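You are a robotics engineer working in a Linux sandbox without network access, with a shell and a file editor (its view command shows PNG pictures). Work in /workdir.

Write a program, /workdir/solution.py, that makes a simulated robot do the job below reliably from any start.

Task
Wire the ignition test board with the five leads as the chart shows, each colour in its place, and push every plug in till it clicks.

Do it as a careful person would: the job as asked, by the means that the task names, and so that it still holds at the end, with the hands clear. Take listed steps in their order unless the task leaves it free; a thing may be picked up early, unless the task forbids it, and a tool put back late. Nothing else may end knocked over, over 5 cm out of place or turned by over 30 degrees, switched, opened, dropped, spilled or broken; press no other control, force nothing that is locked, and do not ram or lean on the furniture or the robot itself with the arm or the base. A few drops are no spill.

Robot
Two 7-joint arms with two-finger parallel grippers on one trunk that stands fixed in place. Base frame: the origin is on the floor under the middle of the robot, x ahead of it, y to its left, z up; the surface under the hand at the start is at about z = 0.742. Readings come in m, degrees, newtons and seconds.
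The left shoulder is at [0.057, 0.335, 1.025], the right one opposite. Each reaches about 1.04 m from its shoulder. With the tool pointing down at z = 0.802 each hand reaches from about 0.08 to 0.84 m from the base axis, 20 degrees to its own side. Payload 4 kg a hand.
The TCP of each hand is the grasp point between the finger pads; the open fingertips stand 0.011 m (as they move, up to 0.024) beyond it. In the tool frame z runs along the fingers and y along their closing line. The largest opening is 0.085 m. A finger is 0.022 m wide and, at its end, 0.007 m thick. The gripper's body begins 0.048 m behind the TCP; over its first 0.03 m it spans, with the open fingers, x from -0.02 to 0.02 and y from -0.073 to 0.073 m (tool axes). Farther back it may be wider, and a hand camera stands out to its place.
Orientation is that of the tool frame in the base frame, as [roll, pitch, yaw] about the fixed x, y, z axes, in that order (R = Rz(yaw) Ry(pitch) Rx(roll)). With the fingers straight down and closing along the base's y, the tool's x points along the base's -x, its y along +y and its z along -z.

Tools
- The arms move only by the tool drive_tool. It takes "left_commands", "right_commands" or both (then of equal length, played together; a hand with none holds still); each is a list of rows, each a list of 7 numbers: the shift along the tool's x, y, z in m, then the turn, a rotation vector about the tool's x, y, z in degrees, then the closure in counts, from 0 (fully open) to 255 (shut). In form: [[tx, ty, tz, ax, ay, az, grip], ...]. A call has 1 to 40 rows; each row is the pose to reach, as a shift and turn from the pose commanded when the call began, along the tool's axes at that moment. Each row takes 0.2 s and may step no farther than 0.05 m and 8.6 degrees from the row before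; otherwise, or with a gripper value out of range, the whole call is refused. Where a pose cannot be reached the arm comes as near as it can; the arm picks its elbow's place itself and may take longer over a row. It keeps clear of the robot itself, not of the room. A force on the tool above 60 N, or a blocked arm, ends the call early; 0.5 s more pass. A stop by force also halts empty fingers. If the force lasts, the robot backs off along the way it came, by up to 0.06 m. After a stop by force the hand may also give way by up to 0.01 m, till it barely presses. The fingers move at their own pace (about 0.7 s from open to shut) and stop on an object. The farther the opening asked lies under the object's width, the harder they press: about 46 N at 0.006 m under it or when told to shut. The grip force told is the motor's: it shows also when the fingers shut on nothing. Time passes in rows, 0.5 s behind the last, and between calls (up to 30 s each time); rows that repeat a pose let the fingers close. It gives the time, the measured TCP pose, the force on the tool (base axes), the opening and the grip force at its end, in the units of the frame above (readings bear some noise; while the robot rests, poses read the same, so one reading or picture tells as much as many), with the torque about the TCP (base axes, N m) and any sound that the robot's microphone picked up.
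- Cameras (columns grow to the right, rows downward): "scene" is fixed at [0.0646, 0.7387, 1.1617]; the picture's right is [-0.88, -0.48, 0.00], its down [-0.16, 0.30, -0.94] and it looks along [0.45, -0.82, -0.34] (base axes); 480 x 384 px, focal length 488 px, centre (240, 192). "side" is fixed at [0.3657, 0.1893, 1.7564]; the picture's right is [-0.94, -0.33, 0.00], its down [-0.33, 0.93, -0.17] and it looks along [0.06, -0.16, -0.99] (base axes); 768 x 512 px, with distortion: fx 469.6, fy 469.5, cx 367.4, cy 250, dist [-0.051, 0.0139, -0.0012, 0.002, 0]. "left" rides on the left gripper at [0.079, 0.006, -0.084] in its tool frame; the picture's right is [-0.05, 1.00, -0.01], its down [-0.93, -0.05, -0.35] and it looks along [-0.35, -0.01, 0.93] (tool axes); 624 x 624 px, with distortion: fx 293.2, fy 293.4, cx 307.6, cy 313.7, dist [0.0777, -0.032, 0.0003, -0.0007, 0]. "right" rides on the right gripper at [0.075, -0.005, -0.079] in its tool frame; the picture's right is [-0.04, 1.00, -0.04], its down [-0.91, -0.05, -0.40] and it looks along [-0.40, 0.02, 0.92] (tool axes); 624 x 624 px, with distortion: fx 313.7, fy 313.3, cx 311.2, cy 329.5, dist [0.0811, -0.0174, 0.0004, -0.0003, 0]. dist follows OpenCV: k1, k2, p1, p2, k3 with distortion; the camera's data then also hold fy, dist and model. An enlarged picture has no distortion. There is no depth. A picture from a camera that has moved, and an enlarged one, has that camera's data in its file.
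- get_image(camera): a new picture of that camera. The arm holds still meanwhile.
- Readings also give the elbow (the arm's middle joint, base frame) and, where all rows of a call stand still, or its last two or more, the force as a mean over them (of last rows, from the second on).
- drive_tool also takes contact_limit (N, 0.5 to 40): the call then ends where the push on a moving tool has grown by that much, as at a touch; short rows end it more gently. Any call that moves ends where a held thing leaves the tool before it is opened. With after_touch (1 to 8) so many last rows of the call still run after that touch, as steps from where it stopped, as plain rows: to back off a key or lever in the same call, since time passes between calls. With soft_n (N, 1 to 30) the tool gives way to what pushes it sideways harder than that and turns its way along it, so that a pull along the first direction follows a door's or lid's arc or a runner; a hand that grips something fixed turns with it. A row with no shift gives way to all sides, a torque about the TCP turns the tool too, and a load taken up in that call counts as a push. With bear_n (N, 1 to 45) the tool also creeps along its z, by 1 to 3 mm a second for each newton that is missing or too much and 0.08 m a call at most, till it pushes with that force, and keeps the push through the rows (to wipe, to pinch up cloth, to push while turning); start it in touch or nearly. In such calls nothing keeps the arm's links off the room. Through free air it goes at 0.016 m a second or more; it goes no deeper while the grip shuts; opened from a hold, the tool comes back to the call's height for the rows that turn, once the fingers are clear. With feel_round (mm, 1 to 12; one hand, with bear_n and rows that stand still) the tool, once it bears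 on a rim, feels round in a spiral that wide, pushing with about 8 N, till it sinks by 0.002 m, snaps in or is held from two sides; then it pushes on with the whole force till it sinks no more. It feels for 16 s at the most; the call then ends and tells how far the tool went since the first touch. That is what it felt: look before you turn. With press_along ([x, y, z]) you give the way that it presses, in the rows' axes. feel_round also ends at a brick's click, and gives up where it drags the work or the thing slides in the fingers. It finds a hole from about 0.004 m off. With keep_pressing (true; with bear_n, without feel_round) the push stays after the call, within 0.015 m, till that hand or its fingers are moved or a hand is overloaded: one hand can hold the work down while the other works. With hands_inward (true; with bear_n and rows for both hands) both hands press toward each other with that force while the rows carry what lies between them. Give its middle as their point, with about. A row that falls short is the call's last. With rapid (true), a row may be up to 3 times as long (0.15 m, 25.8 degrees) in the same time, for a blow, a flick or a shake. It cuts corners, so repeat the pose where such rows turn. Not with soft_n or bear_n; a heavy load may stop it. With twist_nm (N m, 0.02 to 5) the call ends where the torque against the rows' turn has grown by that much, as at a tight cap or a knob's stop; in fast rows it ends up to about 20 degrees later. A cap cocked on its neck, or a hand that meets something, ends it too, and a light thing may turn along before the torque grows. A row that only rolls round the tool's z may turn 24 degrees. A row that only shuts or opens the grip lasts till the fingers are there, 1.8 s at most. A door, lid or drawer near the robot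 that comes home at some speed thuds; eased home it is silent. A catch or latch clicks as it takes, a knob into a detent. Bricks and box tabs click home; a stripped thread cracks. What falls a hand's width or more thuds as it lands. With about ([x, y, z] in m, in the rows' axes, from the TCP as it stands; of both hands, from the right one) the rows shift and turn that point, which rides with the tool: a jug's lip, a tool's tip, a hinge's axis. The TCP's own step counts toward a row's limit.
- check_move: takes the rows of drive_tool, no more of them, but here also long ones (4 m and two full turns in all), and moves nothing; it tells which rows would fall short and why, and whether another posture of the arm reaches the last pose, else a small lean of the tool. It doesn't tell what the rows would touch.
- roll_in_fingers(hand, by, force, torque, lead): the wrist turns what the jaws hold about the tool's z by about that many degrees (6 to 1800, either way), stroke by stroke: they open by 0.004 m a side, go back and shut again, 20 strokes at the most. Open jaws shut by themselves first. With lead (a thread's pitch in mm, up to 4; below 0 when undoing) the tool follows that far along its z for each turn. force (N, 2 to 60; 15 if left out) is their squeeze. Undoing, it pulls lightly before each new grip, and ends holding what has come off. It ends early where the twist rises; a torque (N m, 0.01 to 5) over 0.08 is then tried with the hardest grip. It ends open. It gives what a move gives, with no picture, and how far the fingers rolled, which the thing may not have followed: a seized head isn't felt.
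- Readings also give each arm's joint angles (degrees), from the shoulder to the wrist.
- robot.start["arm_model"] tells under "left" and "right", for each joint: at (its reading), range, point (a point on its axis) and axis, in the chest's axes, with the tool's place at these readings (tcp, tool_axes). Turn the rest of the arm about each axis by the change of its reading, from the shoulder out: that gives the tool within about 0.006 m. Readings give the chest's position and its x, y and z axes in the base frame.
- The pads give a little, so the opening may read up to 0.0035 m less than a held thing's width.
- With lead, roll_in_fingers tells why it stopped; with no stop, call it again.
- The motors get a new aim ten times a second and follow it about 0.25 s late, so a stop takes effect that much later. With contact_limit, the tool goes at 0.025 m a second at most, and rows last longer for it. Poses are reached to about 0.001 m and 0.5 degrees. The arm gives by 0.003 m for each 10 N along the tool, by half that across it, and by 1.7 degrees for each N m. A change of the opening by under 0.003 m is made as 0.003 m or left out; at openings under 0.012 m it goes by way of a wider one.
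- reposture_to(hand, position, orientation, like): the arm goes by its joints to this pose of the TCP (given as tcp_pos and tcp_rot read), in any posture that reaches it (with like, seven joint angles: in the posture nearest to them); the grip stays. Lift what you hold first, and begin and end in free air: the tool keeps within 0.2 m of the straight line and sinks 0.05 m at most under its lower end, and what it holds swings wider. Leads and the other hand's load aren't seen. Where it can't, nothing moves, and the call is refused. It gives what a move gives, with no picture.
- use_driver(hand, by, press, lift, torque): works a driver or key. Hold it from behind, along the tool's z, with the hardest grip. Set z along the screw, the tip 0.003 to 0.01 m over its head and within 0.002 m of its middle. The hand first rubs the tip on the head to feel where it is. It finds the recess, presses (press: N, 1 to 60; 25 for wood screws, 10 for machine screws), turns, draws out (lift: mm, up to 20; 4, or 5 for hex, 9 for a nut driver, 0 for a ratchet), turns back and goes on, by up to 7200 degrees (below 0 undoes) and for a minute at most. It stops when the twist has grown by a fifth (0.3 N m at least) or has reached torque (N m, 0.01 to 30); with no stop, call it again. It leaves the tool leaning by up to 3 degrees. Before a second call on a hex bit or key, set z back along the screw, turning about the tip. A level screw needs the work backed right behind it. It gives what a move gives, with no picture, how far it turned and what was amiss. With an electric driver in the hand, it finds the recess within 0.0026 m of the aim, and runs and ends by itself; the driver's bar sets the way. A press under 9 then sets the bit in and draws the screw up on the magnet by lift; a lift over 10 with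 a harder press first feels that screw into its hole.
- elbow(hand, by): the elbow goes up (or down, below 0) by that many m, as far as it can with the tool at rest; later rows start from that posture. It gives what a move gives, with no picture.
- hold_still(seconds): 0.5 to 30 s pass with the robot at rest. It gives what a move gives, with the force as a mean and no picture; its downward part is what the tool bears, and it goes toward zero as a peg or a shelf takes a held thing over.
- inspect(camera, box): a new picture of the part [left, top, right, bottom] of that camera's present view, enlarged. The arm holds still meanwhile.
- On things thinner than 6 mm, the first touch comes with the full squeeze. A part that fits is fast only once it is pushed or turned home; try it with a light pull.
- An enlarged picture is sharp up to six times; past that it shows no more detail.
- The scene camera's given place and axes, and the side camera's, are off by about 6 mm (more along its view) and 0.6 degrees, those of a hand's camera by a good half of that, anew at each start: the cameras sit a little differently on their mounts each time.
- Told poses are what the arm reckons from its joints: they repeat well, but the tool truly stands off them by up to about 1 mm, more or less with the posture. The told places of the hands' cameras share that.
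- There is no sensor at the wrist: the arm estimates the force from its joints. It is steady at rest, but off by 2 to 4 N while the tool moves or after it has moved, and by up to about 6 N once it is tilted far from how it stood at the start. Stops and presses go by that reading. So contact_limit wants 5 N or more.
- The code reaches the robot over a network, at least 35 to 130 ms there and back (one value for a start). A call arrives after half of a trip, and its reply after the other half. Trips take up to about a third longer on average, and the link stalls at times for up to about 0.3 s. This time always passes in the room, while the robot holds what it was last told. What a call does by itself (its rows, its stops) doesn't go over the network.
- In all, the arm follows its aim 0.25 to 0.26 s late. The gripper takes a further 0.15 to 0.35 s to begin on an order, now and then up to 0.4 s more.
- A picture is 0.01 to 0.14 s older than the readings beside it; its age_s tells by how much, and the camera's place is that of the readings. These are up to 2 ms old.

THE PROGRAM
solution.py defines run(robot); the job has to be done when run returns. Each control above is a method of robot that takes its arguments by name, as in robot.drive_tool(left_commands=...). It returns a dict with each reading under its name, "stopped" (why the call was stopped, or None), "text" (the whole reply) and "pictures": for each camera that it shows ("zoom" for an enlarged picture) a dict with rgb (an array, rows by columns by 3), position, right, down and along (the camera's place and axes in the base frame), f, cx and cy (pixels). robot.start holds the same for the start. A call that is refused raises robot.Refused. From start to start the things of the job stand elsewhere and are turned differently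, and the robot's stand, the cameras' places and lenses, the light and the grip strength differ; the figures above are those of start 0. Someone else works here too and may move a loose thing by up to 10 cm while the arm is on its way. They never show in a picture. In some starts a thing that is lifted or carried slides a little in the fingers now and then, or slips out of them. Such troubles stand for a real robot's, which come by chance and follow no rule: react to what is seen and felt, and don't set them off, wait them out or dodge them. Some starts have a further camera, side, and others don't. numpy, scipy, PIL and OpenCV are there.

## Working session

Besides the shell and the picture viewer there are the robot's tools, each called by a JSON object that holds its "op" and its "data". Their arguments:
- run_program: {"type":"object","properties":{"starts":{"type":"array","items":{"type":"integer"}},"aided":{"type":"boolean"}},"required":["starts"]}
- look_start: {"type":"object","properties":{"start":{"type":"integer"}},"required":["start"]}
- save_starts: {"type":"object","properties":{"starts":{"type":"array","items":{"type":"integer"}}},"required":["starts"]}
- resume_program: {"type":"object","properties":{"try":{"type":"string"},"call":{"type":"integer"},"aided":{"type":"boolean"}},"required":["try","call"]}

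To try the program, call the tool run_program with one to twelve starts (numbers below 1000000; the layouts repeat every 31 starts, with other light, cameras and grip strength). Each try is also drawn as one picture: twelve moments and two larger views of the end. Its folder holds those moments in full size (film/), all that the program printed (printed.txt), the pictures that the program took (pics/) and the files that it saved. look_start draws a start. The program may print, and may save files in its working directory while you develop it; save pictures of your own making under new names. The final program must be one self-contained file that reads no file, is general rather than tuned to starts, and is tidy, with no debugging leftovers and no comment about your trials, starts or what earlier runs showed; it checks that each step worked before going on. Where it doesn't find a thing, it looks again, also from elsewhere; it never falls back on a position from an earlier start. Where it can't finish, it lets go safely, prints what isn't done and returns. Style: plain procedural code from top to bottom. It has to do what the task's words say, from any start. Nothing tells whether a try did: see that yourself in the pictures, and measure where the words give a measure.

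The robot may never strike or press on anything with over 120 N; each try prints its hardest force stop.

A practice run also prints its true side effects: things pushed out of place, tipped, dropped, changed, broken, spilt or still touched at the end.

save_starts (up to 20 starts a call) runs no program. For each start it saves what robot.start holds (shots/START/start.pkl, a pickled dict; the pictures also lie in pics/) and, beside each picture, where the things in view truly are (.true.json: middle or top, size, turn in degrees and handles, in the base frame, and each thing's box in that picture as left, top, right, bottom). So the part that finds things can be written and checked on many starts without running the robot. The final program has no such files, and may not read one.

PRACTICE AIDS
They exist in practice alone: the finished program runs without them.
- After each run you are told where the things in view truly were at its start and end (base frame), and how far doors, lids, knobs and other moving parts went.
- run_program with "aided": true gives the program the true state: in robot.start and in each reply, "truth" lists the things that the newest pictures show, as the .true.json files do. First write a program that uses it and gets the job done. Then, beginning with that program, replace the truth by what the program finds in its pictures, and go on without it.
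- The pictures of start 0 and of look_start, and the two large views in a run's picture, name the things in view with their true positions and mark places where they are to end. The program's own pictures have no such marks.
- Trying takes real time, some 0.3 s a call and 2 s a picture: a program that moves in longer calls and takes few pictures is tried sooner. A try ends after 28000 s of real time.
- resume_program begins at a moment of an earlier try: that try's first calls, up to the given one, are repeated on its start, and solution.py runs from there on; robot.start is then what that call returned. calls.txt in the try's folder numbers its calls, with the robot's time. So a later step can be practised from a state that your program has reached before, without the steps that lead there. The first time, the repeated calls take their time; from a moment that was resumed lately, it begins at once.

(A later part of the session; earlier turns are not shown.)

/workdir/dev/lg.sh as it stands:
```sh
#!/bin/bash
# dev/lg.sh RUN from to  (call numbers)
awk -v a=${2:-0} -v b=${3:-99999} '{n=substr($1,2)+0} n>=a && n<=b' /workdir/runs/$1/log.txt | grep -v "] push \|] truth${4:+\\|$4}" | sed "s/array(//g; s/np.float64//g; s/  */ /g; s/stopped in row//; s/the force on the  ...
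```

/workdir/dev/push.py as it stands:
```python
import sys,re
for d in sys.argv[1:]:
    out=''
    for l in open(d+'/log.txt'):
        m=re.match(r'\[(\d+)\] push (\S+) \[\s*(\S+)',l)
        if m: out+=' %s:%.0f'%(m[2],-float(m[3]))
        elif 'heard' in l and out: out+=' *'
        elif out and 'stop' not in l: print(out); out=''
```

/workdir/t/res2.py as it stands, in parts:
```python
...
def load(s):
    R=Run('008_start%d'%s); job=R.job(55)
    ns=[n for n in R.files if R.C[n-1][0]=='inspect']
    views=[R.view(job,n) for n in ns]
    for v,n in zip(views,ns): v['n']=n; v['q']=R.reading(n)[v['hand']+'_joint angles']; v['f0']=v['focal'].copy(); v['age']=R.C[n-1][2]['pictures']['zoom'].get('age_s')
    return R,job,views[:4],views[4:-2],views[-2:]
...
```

```bash
cd /workdir && cat src/40_leads.py; cat dev/wrap.py dev/calls.py
```

```text
# ---------------------------------------------------------------- seeing the leads
# A plug is {"colour": index, "pose": [x, y, z, yaw, pitch, roll]}: its body's middle and the
# way its pin points. In a view's labels, values under 0 are no lead:

TABLE, ELSE, UNSEEN = -1, -2, -3


def tint(rgb):
    red, green, blue = np.moveaxis(np.log(rgb + 8), -1, 0)
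    return np.stack([red - green, blue - (red + green) / 2], -1)


def label_colours(job, view):
    """Sort the pixels into the leads' colours; the warm ones are told from the wood beside them."""
    board = job["board"]
    rgb = view["smooth"] = cv2.GaussianBlur(view["rgb"].astype(np.float32), (0, 0), 0.8)
    hue, saturation, value = np.moveaxis(cv2.cvtColor(rgb, cv2.COLOR_RGB2HSV), -1, 0)
    view["hue"], view["chroma"] = hue, saturation * value
    tcp, axes = view["tool"]
    reach = np.interp(view["opening"], [0.03, 0.085], [FINGERTIP, 0.012]) + 0.002
    tips = [[PAD_HALF, side * (view["opening"] / 2 + PAD_THICK), reach] for side in (-1, 1)]
    view["finger_row"] = project(view, tcp + tips @ axes.T)[:, 1].min()

    rows, columns = np.mgrid[4:rgb.shape[0]:8, 4:rgb.shape[1]:8].reshape(2, -1)
    spots = to_board(board, on_plane(view, np.c_[columns, rows], board[:3], UP))
    wood = ((rows < view["finger_row"]) & (np.abs(spots[:, 0] + 0.17) < 0.16) & (np.abs(spots[:, 1]) < 0.42)
            & (np.abs(wrap(hue[rows, columns] - 45)) < 55) & (saturation[rows, columns] > 0.1))
    if wood.sum() > 150:
        job["wood"] = np.median(rgb[rows[wood], columns[wood]], axis=0)
    wood = job["wood"]
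    unlike = np.linalg.norm(tint(rgb) - tint(wood), axis=-1)
    warm = (unlike > 0.3) & (saturation > max(1.08 - wood.min() / wood.max(), 0.45))
    bright = value / wood.max()
    angle = wrap(hue)
    masks = [warm & (angle > -25) & (angle < 14.5) & (bright > 0.45),
             warm & (angle >= 14.5) & (angle < 36) & (bright > 1.05),
             warm & (angle >= 36) & (angle < 72) & (bright > 1.05),
             (hue > 97) & (hue < 165) & (saturation > 0.33) & (unlike > 0.3) & (bright > 0.35),
             (hue > 200) & (hue < 250) & (saturation > 0.45) & (bright > 0.45)]
    labels = np.where((unlike < 0.25) & (bright > 0.4), TABLE, ELSE).astype(np.int8)
    cord = 2 * CORD_RADIUS * view["focal"][0] / (1.3 * (view["position"][2] - board[2]))
    for colour, mask in enumerate(masks):
        labels[cv2.morphologyEx(mask.astype(np.uint8), cv2.MORPH_OPEN, disc(min(cord / 3, 5))) > 0] = colour
    view["labels"] = labels
    return view


def labels_at(view, points):
    pixels = project(view, points)
    return np.where(pixels[..., 1] < view["finger_row"], pick_pixels(view["labels"], pixels, UNSEEN), UNSEEN)


def table_grid(board, low, high, cell):
    """Points on the table between two corners of the board's frame."""
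    x, y = np.mgrid[low[0]:high[0]:cell, low[1]:high[1]:cell]
    return from_board(board, np.stack([x, y, 0 * x], -1))


def plug_stencil():
    """Points (mm) on and around a plug seen from above, and what its colour there counts."""
    groups = [(range(-11, 12, 2), (-4, 0, 4), 1.0), ((-15, -18, -21), (-2.3, 2.3), 0.25),
              ((-25, -28, -31), (0,), 0.15), (range(-12, 13, 4), (-10, 10), -0.35),
              ((17, 20, 23, 26), (-3, 0, 3), -0.4), ((-19, -23, -27), (-7, 7), -0.25)]
    return np.array([[x, y, weight / len(xs) / len(ys)] for xs, ys, weight in groups for x in xs for y in ys])


def spot_plugs(job, views, colours, low, high):
    """Likely plugs in a part of the table, the likeliest first."""
    board, stencil = job["board"], plug_stencil()
    grid = table_grid(board, low, high, 0.001)
    yaws = np.arange(0, 360, 7.5)
    offsets = np.array([stencil[:, :2] @ frame(yaw)[:2, :2].T * board[4] for yaw in yaws])
    offsets = np.rint(offsets).astype(int)
    found = []
    for height in (0.006, 0.011, 0.017, 0.023, 0.030, 0.038):
        seen = np.array([labels_at(view, grid + height * board[4] * UP) for view in views])
        covered = ((seen >= 0) | (seen == UNSEEN)).all(0) & (seen >= 0).any(0)
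        looks = np.maximum((seen != UNSEEN).sum(0), 1)
        for colour in colours:
            share = np.pad(covered * (0.3 + 0.7 * np.sqrt((seen == colour).sum(0) / looks)), 40)
            thick = cv2.blur(share, (9, 9))
            cells = 2 * np.argwhere(thick[::2, ::2] > 0.66)[:1500]
            if not len(cells):
                continue
            where = cells[:, None, None] + offsets
            scores = share[where[..., 0], where[..., 1]] @ stencil[:, 2]
            for cell, score in zip(cells - 40, scores):
                point = grid[tuple(cell)] + height * board[4] * UP
                found.append({"colour": colour, "score": score.max() - 2 * height,
                              "pose": np.r_[point, wrap(yaws[score.argmax()] + board[3]), 0, 0]})
    plugs = []
    for plug in sorted(found, key=lambda plug: -plug["score"]):
        if plug["score"] > 0.6 and not any(overlap(plug, other) for other in plugs):
            plugs.append(plug)
    return plugs


def in_plug(pose, points):
    return (points - pose[:3]) @ frame(*pose[3:])


def from_plug(pose, local):
    return pose[:3] + np.asarray(local) @ frame(*pose[3:]).T


def overlap(plug, other):
    along, across, _ = np.abs((plug["pose"][:3] - other["pose"][:3]) @ frame(other["pose"][3]))
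    return plug["colour"] == other["colour"] and along < 0.027 and across < 0.009


def plug_parts(size):
    """Body, tail and pin, each as the corners of a convex shape."""
    def ring(x, radius):
        return [[x, *(radius * heading(a)[:2])] for a in range(0, 360, 20)]

    octant = np.array([heading(a, b) for a in (0, 30, 60, 90) for b in (0, 30, 60)] + [UP])
    core = np.array([BODY_HALF, BODY_RADIUS, BODY_RADIUS]) - BODY_ROUND
    body = np.vstack([(core + BODY_ROUND * octant) * [a, b, c]
                      for a in (-1, 1) for b in (-1, 1) for c in (-1, 1)])
    tail = ring(-BODY_HALF, TAIL_RADII[0]) + ring(-BODY_HALF - TAIL_LENGTH, TAIL_RADII[1])
    end = BODY_HALF + PIN_LENGTH
    pin = ring(BODY_HALF, PIN_RADIUS) + ring(end - 0.002, PIN_RADIUS) + ring(end, PIN_RADIUS / 2)
    return [size * np.array(part) for part in (body, tail, pin)]


def outline(view, pose, parts):
    """Points of the plug's outline in a view: (in the plug's frame, outward way, on the pin)."""
    hulls = []
    for part in parts:
        pixels = project(view, from_plug(pose, part)).astype(np.float32)
        order = cv2.convexHull(pixels, returnPoints=False)[:, 0]
        hulls.append((pixels[np.r_[order, order[0]]], part[np.r_[order, order[0]]]))
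    millimetre = pixels_per_metre(view, pose[:3]) / 1000
    found = []
    for number, (pixels, points) in enumerate(hulls):
        sides = np.diff(pixels, axis=0)
        run = np.r_[0, np.cumsum(np.linalg.norm(sides, axis=1) + 1e-6)]
        for at in np.arange(0, run[-1], millimetre * (0.5 if number == 2 else 1)):
            k = np.searchsorted(run, at, "right") - 1
            share = (at - run[k]) / (run[k + 1] - run[k])
            pixel = (pixels[k] + share * sides[k]).tolist()
            if all(cv2.pointPolygonTest(hull[0], pixel, True) < -0.7 * millimetre
                   for other, hull in enumerate(hulls) if other != number):
                outward = np.array([sides[k, 1], -sides[k, 0]]) / (run[k + 1] - run[k])
                found.append([*(points[k] + share * (points[k + 1] - points[k])), *outward, number == 2])
    found = np.reshape(found, (-1, 6))
    return found[:, :3], found[:, 3:5], found[:, 5] > 0


def colour_strength(view, colour):
    """How strongly each pixel shows a lead's colour."""
    if ("strength", colour) not in view:
        own = view["labels"] == colour
        middle = HUES[COLOURS[colour]]
        middle += np.median(wrap(view["hue"][own] - middle)) if own.any() else 0
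        wide = 18 if colour < 3 else 55
        gate = np.clip(2 - 2 * np.abs(wrap(view["hue"] - middle)) / wide, 0, 1)
        level = np.median(view["chroma"][own]) if own.any() else 100
        view["strength", colour] = (view["chroma"] * gate / level).astype(np.float32)
    return view["strength", colour]


def behind_pads(view, points):
    """Which points a finger of the view's own hand hides or touches."""
    tcp, axes = view["tool"]
    eye, points = (view["position"] - tcp) @ axes, (points - tcp) @ axes
    way = points + np.linspace(0, 0.4, 25)[:, None, None] * (eye - points)
    return ((np.abs(way[..., 0]) < PAD_HALF + 0.001) & (way[..., 2] < FINGERTIP + 0.001)
            & (np.abs(way[..., 1]) > view["opening"] / 2 - 0.0015)).any(0)


def find_edges(view, plug, parts, within):
    """For points of the outline, the edge in the picture near each: (points, pixels, outward)."""
    points, outward, on_pin = outline(view, plug["pose"], parts)
    shown = ~behind_pads(view, from_plug(plug["pose"], points))
    points, outward, on_pin = points[shown], outward[shown], on_pin[shown]
    if not len(points):
        return points, outward, outward, 0
    pixels = project(view, from_plug(plug["pose"], points))
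    span = max(within * pixels_per_metre(view, plug["pose"][:3]), 2.5)
    steps = np.arange(-span - 1.5, span + 1.6, 0.25)
    where = (pixels[:, None] + steps[:, None] * outward[:, None]).astype(np.float32)
    strength = cv2.remap(colour_strength(view, plug["colour"]), where, None, cv2.INTER_LINEAR,
                         borderMode=cv2.BORDER_REPLICATE)
    rgb = cv2.remap(view["smooth"], where, None, cv2.INTER_LINEAR, borderMode=cv2.BORDER_REPLICATE)
    look_of = np.dstack([tint(rgb) * 2.5, np.log(rgb.mean(-1) + 8) * 0.5])
    fall = np.where(on_pin[:, None], np.linalg.norm(look_of[:, :-12] - look_of[:, 12:], axis=-1),
                    strength[:, :-12] - strength[:, 12:])
    steps = steps[6:-6]
    best = (fall * (1 - 0.5 * (steps / span) ** 2)).argmax(1)
    good = (fall[np.arange(len(best)), best] > 0.12) & (best > 0) & (best < len(steps) - 1)
    edges = pixels + steps[best][:, None] * outward
    return points[good], edges[good], outward[good], len(points)


def fit_plug(job, views, plug, doubts, searches=(0.004, 0.0025, 0.0012, 0.0007), with_pin=True):
    """Fit the plug's outline to the pictures. doubts(pose) weighs what is known beforehand.

    The result's "support" is the share of the outline that lies on an edge.
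    """
    parts = plug_parts(job["board"][4])[:3 if with_pin else 2]
    plug = dict(plug, support=0.0)
    for within in searches:
        edges = [(view, *find_edges(view, plug, parts, within)) for view in views]

        def misses(pose):
            return np.concatenate([((project(view, from_plug(pose, points)) - pixels) * outward).sum(1)
                                   / pixels_per_metre(view, pose[:3]) for view, points, pixels, outward, _ in edges])

        def errors(pose):
            miss = misses(pose) / (within / 4)
            return np.r_[np.sign(miss) * np.sqrt(np.log1p(miss ** 2)), doubts(pose)]

        if sum(len(edge[1]) for edge in edges) < 12:
            return dict(plug, support=0.0)
        plug["pose"] = least_squares(errors, plug["pose"], x_scale=[0.001] * 3 + [3, 3, 10], max_nfev=15).x
        plug["support"] = (np.abs(misses(plug["pose"])) < 0.0004).sum() / sum(edge[4] for edge in edges)
    return plug


def fit_lying_plug(job, views, plug):
    """Fit a plug on the table, trying both ways round."""
    def doubts(pose):
        return [(pose[2] - plug["pose"][2]) / 0.004, pose[4] / 6, pose[5] / 6]

    fits = [fit_plug(job, views, dict(plug, pose=plug["pose"] + [0, 0, 0, turn, 0, 0]), doubts)
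            for turn in (0, 180)]
    best = max(fits, key=lambda fit: fit["support"])
    best["pose"][3] = wrap(best["pose"][3])
    return best


def lead_beads(job, views, low, high, cell):
    """The leads in a part of the table as balls: rows of x, y, z, radius, colour."""
    board = job["board"]
    heights = np.r_[CORD_RADIUS * board[4]:0.062:1.5 * cell]
    grid = table_grid(board, low, high, cell)
    best = np.zeros((len(COLOURS), *grid.shape[:2], 3))
    for view in views:
        view["depth"] = sum(cv2.distanceTransform((view["labels"] == colour).astype(np.uint8), cv2.DIST_L2, 5)
                            for colour in range(len(COLOURS)))
    for height in heights:
        cells = np.argwhere(labels_at(views[0], grid + height * UP) != TABLE)
        points = grid[tuple(cells.T)] + height * UP
        seen = np.array([labels_at(view, points) for view in views])
        keep = ((seen >= 0) | (seen == UNSEEN)).all(0) & (seen >= 0).any(0)
        cells, points, seen = cells[keep], points[keep], seen[:, keep]
        room = np.array([pick_pixels(view["depth"], project(view, points), 0)
                         * ((points - view["position"]) @ view["axes"][2]) / view["focal"][0] for view in views])
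        for colour in range(len(COLOURS)):
            count = (seen == colour).sum(0)
            radius = np.minimum(np.where(seen == colour, room, 1).min(0), height + 0.001)
            score = radius * (0.6 + 0.4 * count / len(views)) * (1 - 4 * height)
            better = (count >= (2 if height > 0.007 else 1)) & (score > best[(colour, *cells.T, 0)])
            better &= count + (seen == UNSEEN).sum(0) >= 2
            best[(colour, *cells[better].T)] = np.c_[score, 0 * score + height, radius][better]
    beads = []
    for colour, layer in enumerate(best):
        score = layer[..., 0]
        ridge = (layer[..., 2] > 0.0009) & (score >= 0.8 * ndimage.maximum_filter(score, 3))
        beads.append(np.c_[grid[ridge] + layer[ridge, 1:2] * UP, layer[ridge, 2], np.full(ridge.sum(), colour)])
    return np.vstack(beads)


def trace_cord(beads, plug):
    """Follow a plug's cord from its body on: the points, and how far along each lies."""
    own = beads[beads[:, 4] == plug["colour"], :3]
    path = list(from_plug(plug["pose"], [[-0.015, 0, 0], [-0.019, 0, 0], [-0.023, 0, 0]]))
    while len(path) < 80 and len(own):
        ahead, aside, up = ((own - path[-1]) @ frame(yaw_of(path[-1] - path[-3]))).T
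        cost = np.where((ahead > 0.0035) & (ahead < 0.026) & (np.abs(aside) < 0.0015 + 0.5 * ahead),
                        ahead + 2.5 * np.abs(aside) + 0.2 * np.abs(up), np.inf)
        if np.isinf(cost.min()):
            break
        near = own[np.linalg.norm(own[:, :2] - own[cost.argmin(), :2], axis=1) < 0.0025]
        path.append(np.r_[near[:, :2].mean(0), np.median(near[:, 2])])
    path = np.array(path)
    path[:, 2] = ndimage.median_filter(path[:, 2], 5, mode="nearest")
    return path, 0.015 + np.r_[0, np.cumsum(np.linalg.norm(np.diff(path[:, :2], axis=0), axis=1))]


def overview(job, shift=(0, 0)):
    """Both cameras look down on the table before the board."""
    board = job["board"]
    for hand in sorted(SIDES, key=lambda hand: job["aim"][hand][0][2]):
        job["grip"][hand] = 0
        point = from_board(board, [shift[0] - 0.17, shift[1] + 0.025 + 0.17 * SIDES[hand], 0.29])
        travel(job, hand, within_reach(job, hand, (point, tool_axes(board[3], 6))))
    views = [label_colours(job, look(job, hand)) for hand in SIDES]
    low, high = (-0.42, -0.44), (0.0, 0.50)
    plugs, beads = spot_plugs(job, views, range(len(COLOURS)), low, high), lead_beads(job, views, low, high, 0.0015)
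    for plug in plugs:
        plug["score"] += 4 * min(trace_cord(beads, plug)[1][-1], 0.1)
    job["scene"] = {"views": views, "plugs": plugs, "beads": beads}


def close_look(job, hand, point):
    """Three near pictures of a point; they also renew the scene's beads round it."""
    board, scene = job["board"], job["scene"]
    rest(job, OTHER[hand])
    job["grip"][hand] = 0
    views = []
    for back, left, tilt in ((0.04, 0.11, 0), (0.04, -0.11, 0), (0.17, 0.0, 8)):
        axes = tool_axes(board[3], tilt)
        tcp = point + frame(board[3]) @ [-back, left * SIDES[hand], 0] - axes @ job["camera"][hand]["mount"][0]
        pose = within_reach(job, hand, (np.r_[max(tcp[0], 0.27), tcp[1], board[2] + 0.21], axes))
        if not (views and move(job, hand, [pose])):
            travel(job, hand, pose)
        views.append(label_colours(job, look_at(job, hand, point, 0.10)))
    spot = to_board(board, point)[:2]
    far = np.abs(to_board(board, scene["beads"][:, :3])[:, :2] - spot).max(1) > 0.075
    scene["beads"] = np.vstack([scene["beads"][far],
                                lead_beads(job, views, spot - 0.075, np.minimum(spot + 0.075, [0, 9]), 0.0008)])
    return views


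def measure_plug(job, hand, plug):
    """The plug as it is seen from near, or None if it isn't there."""
    middle = plug["pose"][:3]
    views = close_look(job, hand, middle - 0.015 * heading(plug["pose"][3]))
    spot = to_board(job["board"], middle)[:2]
    near = [other for other in spot_plugs(job, views, [plug["colour"]], spot - 0.06, spot + 0.06)
            if np.linalg.norm(other["pose"][:2] - middle[:2]) < 0.03 and not is_seated(job, other)]
    fits = [fit_lying_plug(job, views, other) for other in near[:3]]
    log('close', [(f['pose'], round(float(f['score']), 2), round(float(f['support']), 2)) for f in fits])  #DEV
    fits = [fit for fit in fits if fit["support"] > 0.35 and not is_seated(job, fit)]
    return max(fits, key=lambda fit: fit["support"] - 20 * np.linalg.norm(fit["pose"][:2] - middle[:2]), default=None)


def is_seated(job, plug):
    """Whether this is one of the plugs that have been pushed home."""
    into, left, up = to_board(job["board"], plug["pose"][:3])
    return any(colour == plug["colour"] and abs(left - SOCKETS[socket] * job["board"][4]) < 0.01
               and into + 0.5 * up > -0.018 for socket, colour in job["seated"].items())


import pickle, time, types, traceback
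_LOG = []
_CALLS = []
_DBG = {}
def log(*a):
    with np.printoptions(precision=4, suppress=True, linewidth=200):
        _LOG.append('[%d] ' % len(_CALLS) + ' '.join('%.4f' % x if isinstance(x, (float, np.floating)) else str(x) for x in a))
def truth():
    for c in reversed(_CALLS):
        if isinstance(c[2], dict) and c[2].get('pictures') and c[2].get('truth'): return c[2]['truth']
    return []
def _strip(r):
    return {k: ({c: {a: b for a, b in p.items() if a != 'rgb'} for c, p in v.items()} if k == 'pictures' else v) for k, v in r.items()}
_run = run
def run(robot):
    def wrapped(name):
        def call(**kw):
            try:
                r = getattr(robot, name)(**kw)
            except robot.Refused as e:
                _CALLS.append((name, kw, 'refused ' + str(e))); log('REFUSED', name, str(e)[:200]); raise
            snap = pickle.dumps({k: v for k, v in _DBG.get('job', {}).items() if k not in ('robot', 'reading', 'camera', 'scene', 'pads')})
            _CALLS.append((name, kw, _strip(r), snap))
            if r.get('stopped'): log('stop', r['stopped'][:110])
            if r.get('heard'): log('heard', r['heard'])
            if name == 'check_move' and 'fall short' in r['text']: log(r['text'][:200])
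            return r
        return call
    proxy = types.SimpleNamespace(start=robot.start, Refused=robot.Refused, **{n: wrapped(n) for n in ('drive_tool', 'get_image', 'inspect', 'check_move', 'reposture_to', 'hold_still', 'elbow')})
    t0 = time.process_time()
    try:
        _run(proxy)
    except Exception:
        log(traceback.format_exc()); raise
    finally:
        log('cpu', time.process_time() - t0)
        if not _DBG.get('replay'):
            open('log.txt', 'w').write('\n'.join(_LOG) + '\n')
            pickle.dump((_strip(robot.start), _CALLS), open('calls.pkl', 'wb'))
import sys,pickle,numpy as np
from scipy.spatial.transform import Rotation
d=sys.argv[1]; a,b=int(sys.argv[2]),int(sys.argv[3]); mode=sys.argv[4] if len(sys.argv)>4 else 'f'
st,C=pickle.load(open(d+'/calls.pkl','rb'))
for i,(n,kw,r) in enumerate(C,1):
    if not a<=i<=b: continue
    if n in('drive_tool','reposture_to') and isinstance(r,dict):
        for h in ('left','right'):
            if h+'_commands' in kw or kw.get('hand')==h:
                e=r[h+'_tcp_rot']
                print(i,n[:3],h[0],r[h+'_tcp_pos'],'yaw %.0f tilt %.0f'%((e[2]+360)%360-180,e[1]),np.round(r[h+'_joint angles']).astype(int) if mode=='q' else (r[h+'_contact_force'],r[h+'_width']),'STOP' if r['stopped'] else '',r.get('heard',''))
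    elif mode!='q': print(i,n,kw.get('camera',''))
```

```bash
cd /workdir && sed -i 's/for i,(n,kw,r) in enumerate(C,1):/for i,(n,kw,r,*_) in enumerate(C,1):/' dev/calls.py && dev/lg.sh 009_start8 180 262 && python3 dev/calls.py runs/009_start8 196 258; python3 dev/push.py runs/009_start8
```

```text
[180] again [ 0.083 -0.351 -0.029] -0.203 0.855
[185] down [0.300 0.109 0.539] [-1.5 -0.2 1.5]
[186] width 0.011
[190] held [-1.8 -0.049 19.1] lean 10.0 was [-2.1 0. 20.1] 9.3 support 0.909
[196] socket [1, 2, 3, 4, 2, 2] [ 1.1 -0.555 0.111 -0.091 0. ] 0.241
[196] slid 0.000 0.880 9.7
[201] stop  8 (left hand): limit
[201] entered 0.000 [-0.3 -0.3 0.9]
[202] stop  6 (left hand): it sank and bears again, or is held from two sides; the commanded pose is now th
[202] felt 0.005 time: 279.6
[229] stop  17 (right hand): limit
[230] holding [-7.1 -3.5 30.1] time: 307.8
[253] lay [-0.138 0.116 0. ] -7.1
[255] stop  7 (left hand): limit
[256] stop  2 (left hand): limit
196 inspect left
197 dri l [0.5356, 0.0541, 0.7983] yaw -7 tilt 10 ([-0.5, 0.0, 1.5], 0.0117)  
198 dri l [0.5365, 0.0547, 0.7974] yaw -7 tilt 10 ([-0.6, -0.3, 0.9], 0.0117)  
199 dri l [0.536, 0.0555, 0.7967] yaw -7 tilt 10 ([-0.6, 0.0, 1.1], 0.0117)  
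200 dri l [0.5361, 0.055, 0.7971] yaw -7 tilt 10 ([-0.6, 0.0, 1.1], 0.0117)  
201 dri l [0.5396, 0.0545, 0.7979] yaw -7 tilt 10 ([-0.9, -0.3, 2.0], 0.0117) STOP 
202 dri l [0.5445, 0.0533, 0.7993] yaw -7 tilt 8 ([-2.1, -0.5, 1.6], 0.0117) STOP 
203 dri l [0.5445, 0.0532, 0.7994] yaw -7 tilt 8 ([-4.4, 0.5, 2.5], 0.0117)  
204 dri l [0.5446, 0.0533, 0.7994] yaw -7 tilt 8 ([-5.6, 0.3, 2.7], 0.0117)  
205 dri l [0.5446, 0.0533, 0.7995] yaw -7 tilt 8 ([-8.0, 1.0, 3.5], 0.0117)  
206 dri l [0.5447, 0.0532, 0.7996] yaw -7 tilt 8 ([-10.4, 2.3, 4.6], 0.0117)  
207 dri l [0.5459, 0.0535, 0.7997] yaw -7 tilt 8 ([-10.6, 1.9, 5.8], 0.0117)  
208 dri l [0.5461, 0.0534, 0.7998] yaw -7 tilt 8 ([-13.3, 3.8, 5.7], 0.0117)  
209 dri l [0.5461, 0.0534, 0.7999] yaw -7 tilt 7 ([-14.7, 3.6, 5.7], 0.0117)  
210 dri l [0.547, 0.0533, 0.7997] yaw -7 tilt 7 ([-16.4, 4.3, 6.3], 0.0117)  
211 dri l [0.547, 0.0533, 0.7997] yaw -7 tilt 7 ([-17.5, 4.7, 6.2], 0.0117)  
212 dri l [0.547, 0.0532, 0.7998] yaw -7 tilt 7 ([-19.8, 5.6, 7.2], 0.0117)  
213 dri l [0.5471, 0.0532, 0.7998] yaw -7 tilt 7 ([-22.1, 6.5, 8.0], 0.0117)  
214 dri l [0.5472, 0.0532, 0.7999] yaw -7 tilt 7 ([-22.7, 5.8, 6.5], 0.0117)  
215 dri l [0.5479, 0.053, 0.7999] yaw -7 tilt 7 ([-24.2, 6.2, 6.8], 0.0117)  
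216 dri l [0.5479, 0.053, 0.7999] yaw -7 tilt 7 ([-25.6, 6.9, 7.2], 0.0117)  
217 dri l [0.548, 0.053, 0.7999] yaw -7 tilt 7 ([-28.1, 7.9, 8.0], 0.0117)  
218 dri l [0.548, 0.053, 0.8] yaw -8 tilt 6 ([-29.6, 7.8, 8.2], 0.0117)  
219 dri l [0.5489, 0.0532, 0.8001] yaw -8 tilt 6 ([-30.0, 8.2, 7.1], 0.0117)  
220 dri l [0.5503, 0.0532, 0.8001] yaw -8 tilt 6 ([-30.0, 8.0, 6.0], 0.0117)  
221 dri l [0.5513, 0.0533, 0.8] yaw -8 tilt 6 ([-30.3, 8.3, 6.5], 0.0117)  
222 dri l [0.5522, 0.0531, 0.8] yaw -8 tilt 6 ([-30.6, 8.0, 6.2], 0.0117)  
223 dri l [0.5543, 0.0536, 0.8] yaw -8 tilt 6 ([-30.1, 8.9, 7.6], 0.0117)  
224 dri l [0.5548, 0.0536, 0.8] yaw -8 tilt 6 ([-30.2, 9.3, 6.2], 0.0117)  
225 dri l [0.5567, 0.0539, 0.8] yaw -8 tilt 6 ([-28.7, 8.9, 6.3], 0.0117)  
226 dri l [0.5563, 0.054, 0.7995] yaw -7 tilt 8 ([-3.9, -0.1, -5.0], 0.0117)  
227 check_move 
228 dri r [0.5596, -0.1616, 0.8657] yaw 23 tilt 12 ([-1.7, 1.5, 0.7], 0.0)  
229 dri r [0.5595, -0.161, 0.839] yaw 23 tilt 12 ([0.5, 0.0, 0.8], 0.0) STOP 
230 dri r [0.5595, -0.161, 0.839] yaw 23 tilt 12 ([-7.1, -3.5, 30.1], 0.0)  
231 dri l [0.5563, 0.054, 0.7995] yaw -8 tilt 8 ([-3.7, 0.8, 0.1], 0.0117)  
232 dri l [0.5563, 0.0541, 0.7995] yaw -8 tilt 8 ([-5.2, 0.7, 0.2], 0.0117)  
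233 dri l [0.5564, 0.0541, 0.7996] yaw -8 tilt 8 ([-8.1, 2.0, 1.6], 0.0117)  
234 dri l [0.5564, 0.054, 0.7996] yaw -8 tilt 7 ([-11.0, 2.9, 2.2], 0.0117)  
235 dri l [0.5565, 0.054, 0.7997] yaw -8 tilt 7 ([-13.4, 3.9, 3.1], 0.0117)  
236 dri l [0.5565, 0.054, 0.7997] yaw -8 tilt 7 ([-14.7, 3.6, 2.9], 0.0117)  
237 dri l [0.5566, 0.054, 0.7998] yaw -8 tilt 7 ([-17.4, 4.7, 4.2], 0.0117)  
238 dri l [0.5582, 0.054, 0.7998] yaw -8 tilt 7 ([-17.9, 5.5, 5.9], 0.0117)  
239 dri l [0.5582, 0.0539, 0.7999] yaw -8 tilt 7 ([-18.4, 6.2, 4.7], 0.0117)  
240 dri l [0.5597, 0.0538, 0.7997] yaw -8 tilt 7 ([-17.9, 5.5, 4.2], 0.0117)  
241 dri l [0.5607, 0.0538, 0.7997] yaw -8 tilt 7 ([-17.7, 5.4, 4.4], 0.0117)  
242 dri l [0.5621, 0.0538, 0.7998] yaw -8 tilt 7 ([-18.1, 6.3, 3.9], 0.0117)  
243 dri l [0.5631, 0.0539, 0.7997] yaw -8 tilt 7 ([-19.0, 6.3, 5.1], 0.0117)  
244 dri l [0.5645, 0.0538, 0.7995] yaw -8 tilt 7 ([-17.6, 7.4, 5.3], 0.0117)  
245 dri l [0.5646, 0.0538, 0.7995] yaw -8 tilt 7 ([-19.6, 6.5, 5.3], 0.0117)  
246 dri l [0.5663, 0.0537, 0.7994] yaw -8 tilt 7 ([-18.4, 6.6, 5.1], 0.0117)  
247 dri l [0.566, 0.0537, 0.799] yaw -8 tilt 8 ([-0.3, -0.5, -1.3], 0.0117)  
248 check_move 
249 dri r [0.4388, -0.4204, 1.005] yaw -0 tilt 0 ([0.6, 0.7, 0.2], 0.0)  
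250 dri r [0.4405, -0.4201, 1.0222] yaw -0 tilt -0 ([-0.6, 0.1, 0.4], 0.0)  
251 dri l [0.5481, 0.0548, 0.7988] yaw -7 tilt 8 ([10.0, -5.3, 2.2], 0.0117)  
252 dri l [0.4545, 0.0711, 0.824] yaw -4 tilt 8 ([4.3, 0.3, -18.2], 0.0125)  
253 dri l [0.4539, 0.0687, 0.8332] yaw -6 tilt 10 ([3.5, 5.2, -17.1], 0.0133)  
254 check_move 
255 dri l [0.4401, 0.0689, 0.8325] yaw -5 tilt 11 ([-1.6, -1.6, -13.9], 0.0125) STOP 
256 dri l [0.4414, 0.0701, 0.831] yaw -5 tilt 11 ([0.9, 1.5, -16.2], 0.0121) STOP 
257 dri l [0.4413, 0.0702, 0.8315] yaw -5 tilt 11 ([-2.0, -1.1, 1.1], 0.0222)  
258 dri l [0.4294, 0.0691, 0.8891] yaw -6 tilt 12 ([-1.9, 0.0, 0.5], 0.0222)  
 4.1:9 5.4:8 6.0:8 6.9:10 6.9:10 7.4:13 7.4:14 7.9:17 7.9:18 8.4:19 8.3:22 8.4:22 8.4:23 10.1:24 * 11.9:23
 4.4:8 6.7:8 6.9:8 7.3:10 7.3:11 7.8:12 8.0:15 8.4:17 8.7:17 9.4:19 10.0:20 11.8:19 * 13.4:18
 5.2:1 5.2:4 5.2:5 5.2:8 5.2:10 6.4:10 6.6:13 6.5:14 7.4:16 7.4:17 7.3:20 7.4:22 7.4:23 8.1:24 8.1:26 8.2:28 8.2:30 8.9:30 10.4:30 11.4:30 12.3:31 14.3:30 14.8:30 16.6:29
 16.7:-0 16.7:3 16.6:5 16.7:8 16.7:11 16.7:13 16.7:14 16.7:17 18.4:18 18.3:18 19.8:18 20.8:18 22.2:18 23.2:19 24.6:18 24.7:20 26.3:18
```

```bash
cd /workdir && python3 - <<'E'
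import pickle,numpy as np
st,C=pickle.load(open('runs/009_start8/calls.pkl','rb'))
for i in (201,202,230):
    print(i,C[i-1][1] if i!=201 else '',C[i-1][2]['text'][:1500]);print()
for i in range(218,254):
    r=C[i-1][2]
    if 'left_tcp_pos' in r: print(i,r['time'],r['left_tcp_pos'],r['left_contact_force'],r['left_torque'],r['left_grasp_force'],'|',r['right_tcp_pos'],r['right_contact_force'])
for i in range(190,275):
    r=C[i-1][2]
    if isinstance(r,dict) and r.get('truth') and r.get('pictures'):
        print(i,[(t['name'],t.get('centre'),t.get('yaw'),t.get('tilt')) for t in r['truth'] if 'board' in t['name'] or 'yellow p' in t['name']])
E
```

```text
201  time: 274.3
left_tcp_pos: [0.5396, 0.0545, 0.7979]
left_tcp_rot: [-179.7, 9.8, 173.0]
left_contact_force: [-0.9, -0.3, 2.0]
left_torque: [0.02, -0.18, -0.01]
left_width: 0.0117
left_grasp_force: 70.6
left_joint angles: [3.0, 56.0, -52.3, 92.2, -118.7, -54.1, -70.5]
left_elbow: [0.4061, 0.3199, 1.264]
right_tcp_pos: [0.4383, -0.419, 1.0216]
right_tcp_rot: [180.0, -0.2, -180.0]
right_contact_force: [-2.1, -0.4, 2.5]
right_torque: [0.1, -0.25, -0.13]
right_width: 0.085
right_grasp_force: 0.1
right_joint angles: [-63.9, 37.3, -85.8, 95.1, -142.6, -83.6, -25.8]
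right_elbow: [0.1601, -0.5599, 1.363]
left joints allow a turn about the tool's z of: [250.0, -140.0]
chest position: [-0.0, -0.0001, 1.025]
chest axes: [[1.0, 0.0, 0.0], [0.0, 1.0, 0.0], [0.0, 0.0, 1.0]]
stopped in row 8 (left hand): the force on the tool changed by as much as was asked; the commanded pose now lies on the row's line, as far along as the tool got

202 {'left_commands': [[0.0, 0.0, 0.0, 0.0, 0.0, 0.0, 255], [0.0, 0.0, 0.0, 0.0, 0.0, 0.0, 255], [0.0, 0.0, 0.0, 0.0, 0.0, 0.0, 255], [0.0, 0.0, 0.0, 0.0, 0.0, 0.0, 255], [0.0, 0.0, 0.0, 0.0, 0.0, 0.0, 255], [0.0, 0.0, 0.0, 0.0, 0.0, 0.0, 255]], 'bear_n': 9, 'feel_round': 4, 'press_along': [-0.9845381559734362, 1.309706866196496e-17, 0.17517025841285386]} time: 279.6
left_tcp_pos: [0.5445, 0.0533, 0.7993]
left_tcp_rot: [179.2, 8.1, 172.8]
left_contact_force: [-2.1, -0.5, 1.6]
left_mean force: [-8.5, 1.28, 3.46]
left_torque: [0.2, -0.21, 0.13]
left_width: 0.0117
left_grasp_force: 70.5
left_joint angles: [3.8, 57.0, -52.4, 88.7, -120.9, -57.4, -67.4]
left_elbow: [0.4099, 0.3149, 1.2581]
right_tcp_pos: [0.4383, -0.419, 1.0216]
right_tcp_rot: [180.0, -0.2, -180.0]
right_contact_force: [-2.0, -0.4, 2.4]
right_mean force: [-2.11, -0.36, 2.57]
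right_torque: [0.13, -0.2, -0.15]
right_width: 0.085
right_grasp_force: 0.0
right_joint angles: [-63.9, 37.3, -85.8, 95.1, -142.6, -83.6, -25.8]
right_elbow: [0.1601, -0.5599, 1.363]
left joints allow a turn about the tool's z of: [250.0, -140.0]
the left tool went since the first touch: [0.0054, -0.0006, 0.0018]
chest position: [-0.0, -0.0001, 1.025]
chest axes: [[1.0, 0.0, 0.0], [0.0, 1.0, 0.0], [0.0, 0.0, 1.0]]
stopped in row 6 (left hand): it sank and bears again, or is held from two sides; the commanded pose is now the measured one

230 {'right_commands': [[0.0, 0.0, 0.0, 0.0, 0.0, 0.0, 255], [0.0, 0.0, 0.0, 0.0, 0.0, 0.0, 255], [0.0, 0.0, 0.0, 0.0, 0.0, 0.0, 255], [0.0, 0.0, 0.0, 0.0, 0.0, 0.0, 255], [0.0, 0.0, 0.0, 0.0, 0.0, 0.0, 255], [0.0, 0.0, 0.0, 0.0, 0.0, 0.0, 255]], 'bear_n': 30, 'keep_pressing': True, 'press_along': [0.20791169081775931, 0.0, 0.9781476007338055]} time: 307.8
left_tcp_pos: [0.5563, 0.0541, 0.7995]
left_tcp_rot: [179.2, 7.8, 172.5]
left_contact_force: [-0.2, -0.7, -0.6]
left_mean force: [-1.38, -0.29, -0.6]
left_torque: [-0.01, -0.38, -0.07]
left_width: 0.0117
left_grasp_force: 70.7
left_joint angles: [3.8, 58.0, -52.3, 85.9, -121.8, -58.5, -64.7]
left_elbow: [0.414, 0.3142, 1.2521]
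right_tcp_pos: [0.5595, -0.161, 0.839]
right_tcp_rot: [-180.0, 11.9, -157.0]
right_contact_force: [-7.1, -3.5, 30.1]
right_mean force: [-6.0, -2.73, 24.2]
right_still pressing with: 30
right_torque: [0.05, 0.4, -0.04]
right_width: 0.0
right_grasp_force: 60.9
right_joint angles: [-17.9, 54.0, -63.7, 98.9, -116.5, -54.8, -45.4]
right_elbow: [0.3781, -0.442, 1.277]
right joints allow a turn about the tool's z of: [170.0, -230.0]
chest position: [-0.0005, 0.0001, 1.0249]
chest axes: [[1.0, 0.0, 0.0007], [0.0, 1.0, -0.0001], [-0.0007, 0.0001, 1.0]]

218 291.7 [0.548, 0.053, 0.8] [-29.6, 7.8, 8.2] [0.24, 0.01, 0.26] 70.5 | [0.4377, -0.4191, 1.0222] [-2.0, -0.4, 2.4]
219 292.5 [0.5489, 0.0532, 0.8001] [-30.0, 8.2, 7.1] [0.16, 0.11, 0.1] 71.0 | [0.4377, -0.4191, 1.0222] [-2.0, -0.4, 2.4]
220 293.2 [0.5503, 0.0532, 0.8001] [-30.0, 8.0, 6.0] [0.19, -0.05, 0.12] 70.6 | [0.4377, -0.4191, 1.0222] [-2.0, -0.3, 2.4]
221 294.0 [0.5513, 0.0533, 0.8] [-30.3, 8.3, 6.5] [0.21, -0.09, 0.1] 70.4 | [0.4377, -0.4191, 1.0222] [-2.0, -0.4, 2.4]
222 294.7 [0.5522, 0.0531, 0.8] [-30.6, 8.0, 6.2] [0.22, -0.16, 0.22] 70.8 | [0.4377, -0.419, 1.0222] [-2.0, -0.4, 2.4]
223 295.5 [0.5543, 0.0536, 0.8] [-30.1, 8.9, 7.6] [0.2, -0.11, 0.13] 71.0 | [0.4378, -0.419, 1.0221] [-1.9, -0.3, 2.3]
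224 296.3 [0.5548, 0.0536, 0.8] [-30.2, 9.3, 6.2] [0.16, -0.15, -0.02] 70.6 | [0.4377, -0.419, 1.0222] [-2.2, -0.3, 2.3]
225 297.0 [0.5567, 0.0539, 0.8] [-28.7, 8.9, 6.3] [0.11, -0.14, 0.01] 71.1 | [0.4378, -0.4191, 1.0221] [-2.1, -0.2, 2.3]
226 297.8 [0.5563, 0.054, 0.7995] [-3.9, -0.1, -5.0] [0.02, -0.17, -0.03] 71.0 | [0.4383, -0.4191, 1.0214] [-1.8, -0.4, 2.6]
228 302.1 [0.5563, 0.054, 0.7995] [-5.0, 0.5, -5.9] [0.01, -0.22, -0.08] 70.6 | [0.5596, -0.1616, 0.8657] [-1.7, 1.5, 0.7]
229 306.1 [0.5563, 0.054, 0.7995] [-4.1, 0.6, -0.8] [0.0, -0.35, -0.05] 71.2 | [0.5595, -0.161, 0.839] [0.5, 0.0, 0.8]
230 307.8 [0.5563, 0.0541, 0.7995] [-0.2, -0.7, -0.6] [-0.01, -0.38, -0.07] 70.7 | [0.5595, -0.161, 0.839] [-7.1, -3.5, 30.1]
231 308.6 [0.5563, 0.054, 0.7995] [-3.7, 0.8, 0.1] [-0.02, -0.43, -0.06] 70.7 | [0.5595, -0.161, 0.839] [-6.9, -3.7, 30.1]
232 309.3 [0.5563, 0.0541, 0.7995] [-5.2, 0.7, 0.2] [-0.01, -0.38, -0.02] 70.6 | [0.5595, -0.161, 0.839] [-7.1, -3.5, 30.0]
233 310.1 [0.5564, 0.0541, 0.7996] [-8.1, 2.0, 1.6] [0.01, -0.41, -0.06] 70.4 | [0.5595, -0.161, 0.839] [-6.6, -3.6, 29.7]
234 310.8 [0.5564, 0.054, 0.7996] [-11.0, 2.9, 2.2] [0.03, -0.44, -0.04] 71.6 | [0.5595, -0.161, 0.839] [-6.5, -3.5, 29.2]
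235 311.6 [0.5565, 0.054, 0.7997] [-13.4, 3.9, 3.1] [0.04, -0.39, -0.08] 70.5 | [0.5595, -0.161, 0.839] [-6.4, -3.7, 29.5]
236 312.3 [0.5565, 0.054, 0.7997] [-14.7, 3.6, 2.9] [0.01, -0.39, -0.05] 69.9 | [0.5595, -0.161, 0.839] [-6.3, -3.7, 29.5]
237 313.1 [0.5566, 0.054, 0.7998] [-17.4, 4.7, 4.2] [0.06, -0.38, -0.06] 70.6 | [0.5595, -0.161, 0.839] [-6.3, -3.8, 29.6]
238 313.9 [0.5582, 0.054, 0.7998] [-17.9, 5.5, 5.9] [0.1, -0.26, -0.05] 70.6 | [0.56, -0.1609, 0.839] [-5.8, -3.0, 29.0]
239 314.6 [0.5582, 0.0539, 0.7999] [-18.4, 6.2, 4.7] [0.08, -0.29, -0.03] 70.4 | [0.56, -0.1609, 0.839] [-5.7, -3.1, 29.3]
240 315.4 [0.5597, 0.0538, 0.7997] [-17.9, 5.5, 4.2] [0.11, -0.33, -0.1] 70.7 | [0.5603, -0.1609, 0.8389] [-5.3, -2.5, 28.9]
241 316.1 [0.5607, 0.0538, 0.7997] [-17.7, 5.4, 4.4] [0.19, -0.15, -0.12] 71.2 | [0.5607, -0.1608, 0.8389] [-4.5, -2.3, 28.5]
242 316.9 [0.5621, 0.0538, 0.7998] [-18.1, 6.3, 3.9] [0.05, -0.32, -0.12] 70.6 | [0.5612, -0.1607, 0.8388] [-3.7, -2.9, 29.6]
243 317.6 [0.5631, 0.0539, 0.7997] [-19.0, 6.3, 5.1] [0.08, -0.38, -0.2] 70.4 | [0.5615, -0.1606, 0.8388] [-2.9, -2.6, 29.1]
244 318.4 [0.5645, 0.0538, 0.7995] [-17.6, 7.4, 5.3] [0.06, -0.17, -0.2] 71.0 | [0.5618, -0.1606, 0.8391] [-1.5, -2.1, 28.7]
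245 319.1 [0.5646, 0.0538, 0.7995] [-19.6, 6.5, 5.3] [0.12, -0.18, -0.17] 70.4 | [0.5618, -0.1606, 0.8391] [-1.8, -2.0, 29.2]
246 319.9 [0.5663, 0.0537, 0.7994] [-18.4, 6.6, 5.1] [0.08, -0.06, -0.25] 70.7 | [0.5623, -0.1606, 0.8391] [-1.1, -1.7, 28.9]
247 320.7 [0.566, 0.0537, 0.799] [-0.3, -0.5, -1.3] [-0.02, -0.13, -0.19] 70.6 | [0.5623, -0.1605, 0.8391] [-2.2, -1.4, 29.8]
249 323.7 [0.566, 0.0537, 0.799] [-1.0, -0.2, -1.8] [-0.06, -0.19, -0.29] 70.3 | [0.4388, -0.4204, 1.005] [0.6, 0.7, 0.2]
250 324.4 [0.566, 0.0537, 0.799] [-1.0, -0.5, -1.8] [-0.04, -0.21, -0.25] 70.8 | [0.4405, -0.4201, 1.0222] [-0.6, 0.1, 0.4]
251 326.4 [0.5481, 0.0548, 0.7988] [10.0, -5.3, 2.2] [-0.04, -0.49, -0.37] 70.7 | [0.4408, -0.4202, 1.0219] [-0.6, -0.1, 0.6]
252 328.3 [0.4545, 0.0711, 0.824] [4.3, 0.3, -18.2] [0.17, 0.6, 0.99] 70.9 | [0.4412, -0.42, 1.0217] [-0.3, 0.2, 0.8]
253 329.1 [0.4539, 0.0687, 0.8332] [3.5, 5.2, -17.1] [0.48, 0.35, 1.64] 70.7 | [0.4411, -0.4199, 1.0218] [-0.9, 0.6, 0.9]
190 [('yellow plug', [0.461, 0.063, 0.813], -97.0, 90), ('yellow plug', [0.455, 0.011, 0.755], -115.0, 90), ('ignition test board', [0.617, -0.048, 0.826], -97.0, 0)]
192 [('yellow plug', [0.509, 0.078, 0.887], -97.0, 91), ('yellow plug', [0.466, -0.007, 0.757], -129.0, 90), ('ignition test board', [0.617, -0.048, 0.826], -97.0, 0)]
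194 [('yellow plug', [0.513, 0.058, 0.788], -97.0, 91), ('yellow plug', [0.472, -0.001, 0.755], -131.0, 90), ('ignition test board', [0.617, -0.048, 0.826], -97.0, 0)]
196 [('yellow plug', [0.535, 0.055, 0.778], -97.0, 91), ('yellow plug', [0.476, -0.005, 0.755], -122.0, 90), ('ignition test board', [0.617, -0.048, 0.826], -97.0, 0)]
264 [('yellow plug', [0.446, 0.07, 0.795], -91.0, 83), ('yellow plug', [0.472, -0.02, 0.755], -100.0, 90), ('ignition test board', [0.526, -0.022, 0.834], -89.0, 6)]
265 [('yellow plug', [0.446, 0.07, 0.795], -91.0, 83), ('yellow plug', [0.472, -0.02, 0.755], -100.0, 90), ('ignition test board', [0.526, -0.022, 0.834], -89.0, 6)]
270 [('yellow plug', [0.446, 0.07, 0.795], -91.0, 83), ('yellow plug', [0.472, -0.02, 0.755], -100.0, 90), ('ignition test board', [0.526, -0.022, 0.834], -89.0, 6)]
272 [('yellow plug', [0.446, 0.07, 0.795], -91.0, 83), ('yellow plug', [0.472, -0.02, 0.755], -100.0, 90), ('ignition test board', [0.526, -0.022, 0.834], -89.0, 6)]
274 [('yellow plug', [0.446, 0.07, 0.795], -91.0, 83), ('yellow plug', [0.472, -0.02, 0.755], -100.0, 90), ('ignition test board', [0.526, -0.022, 0.834], -89.0, 6)]
```

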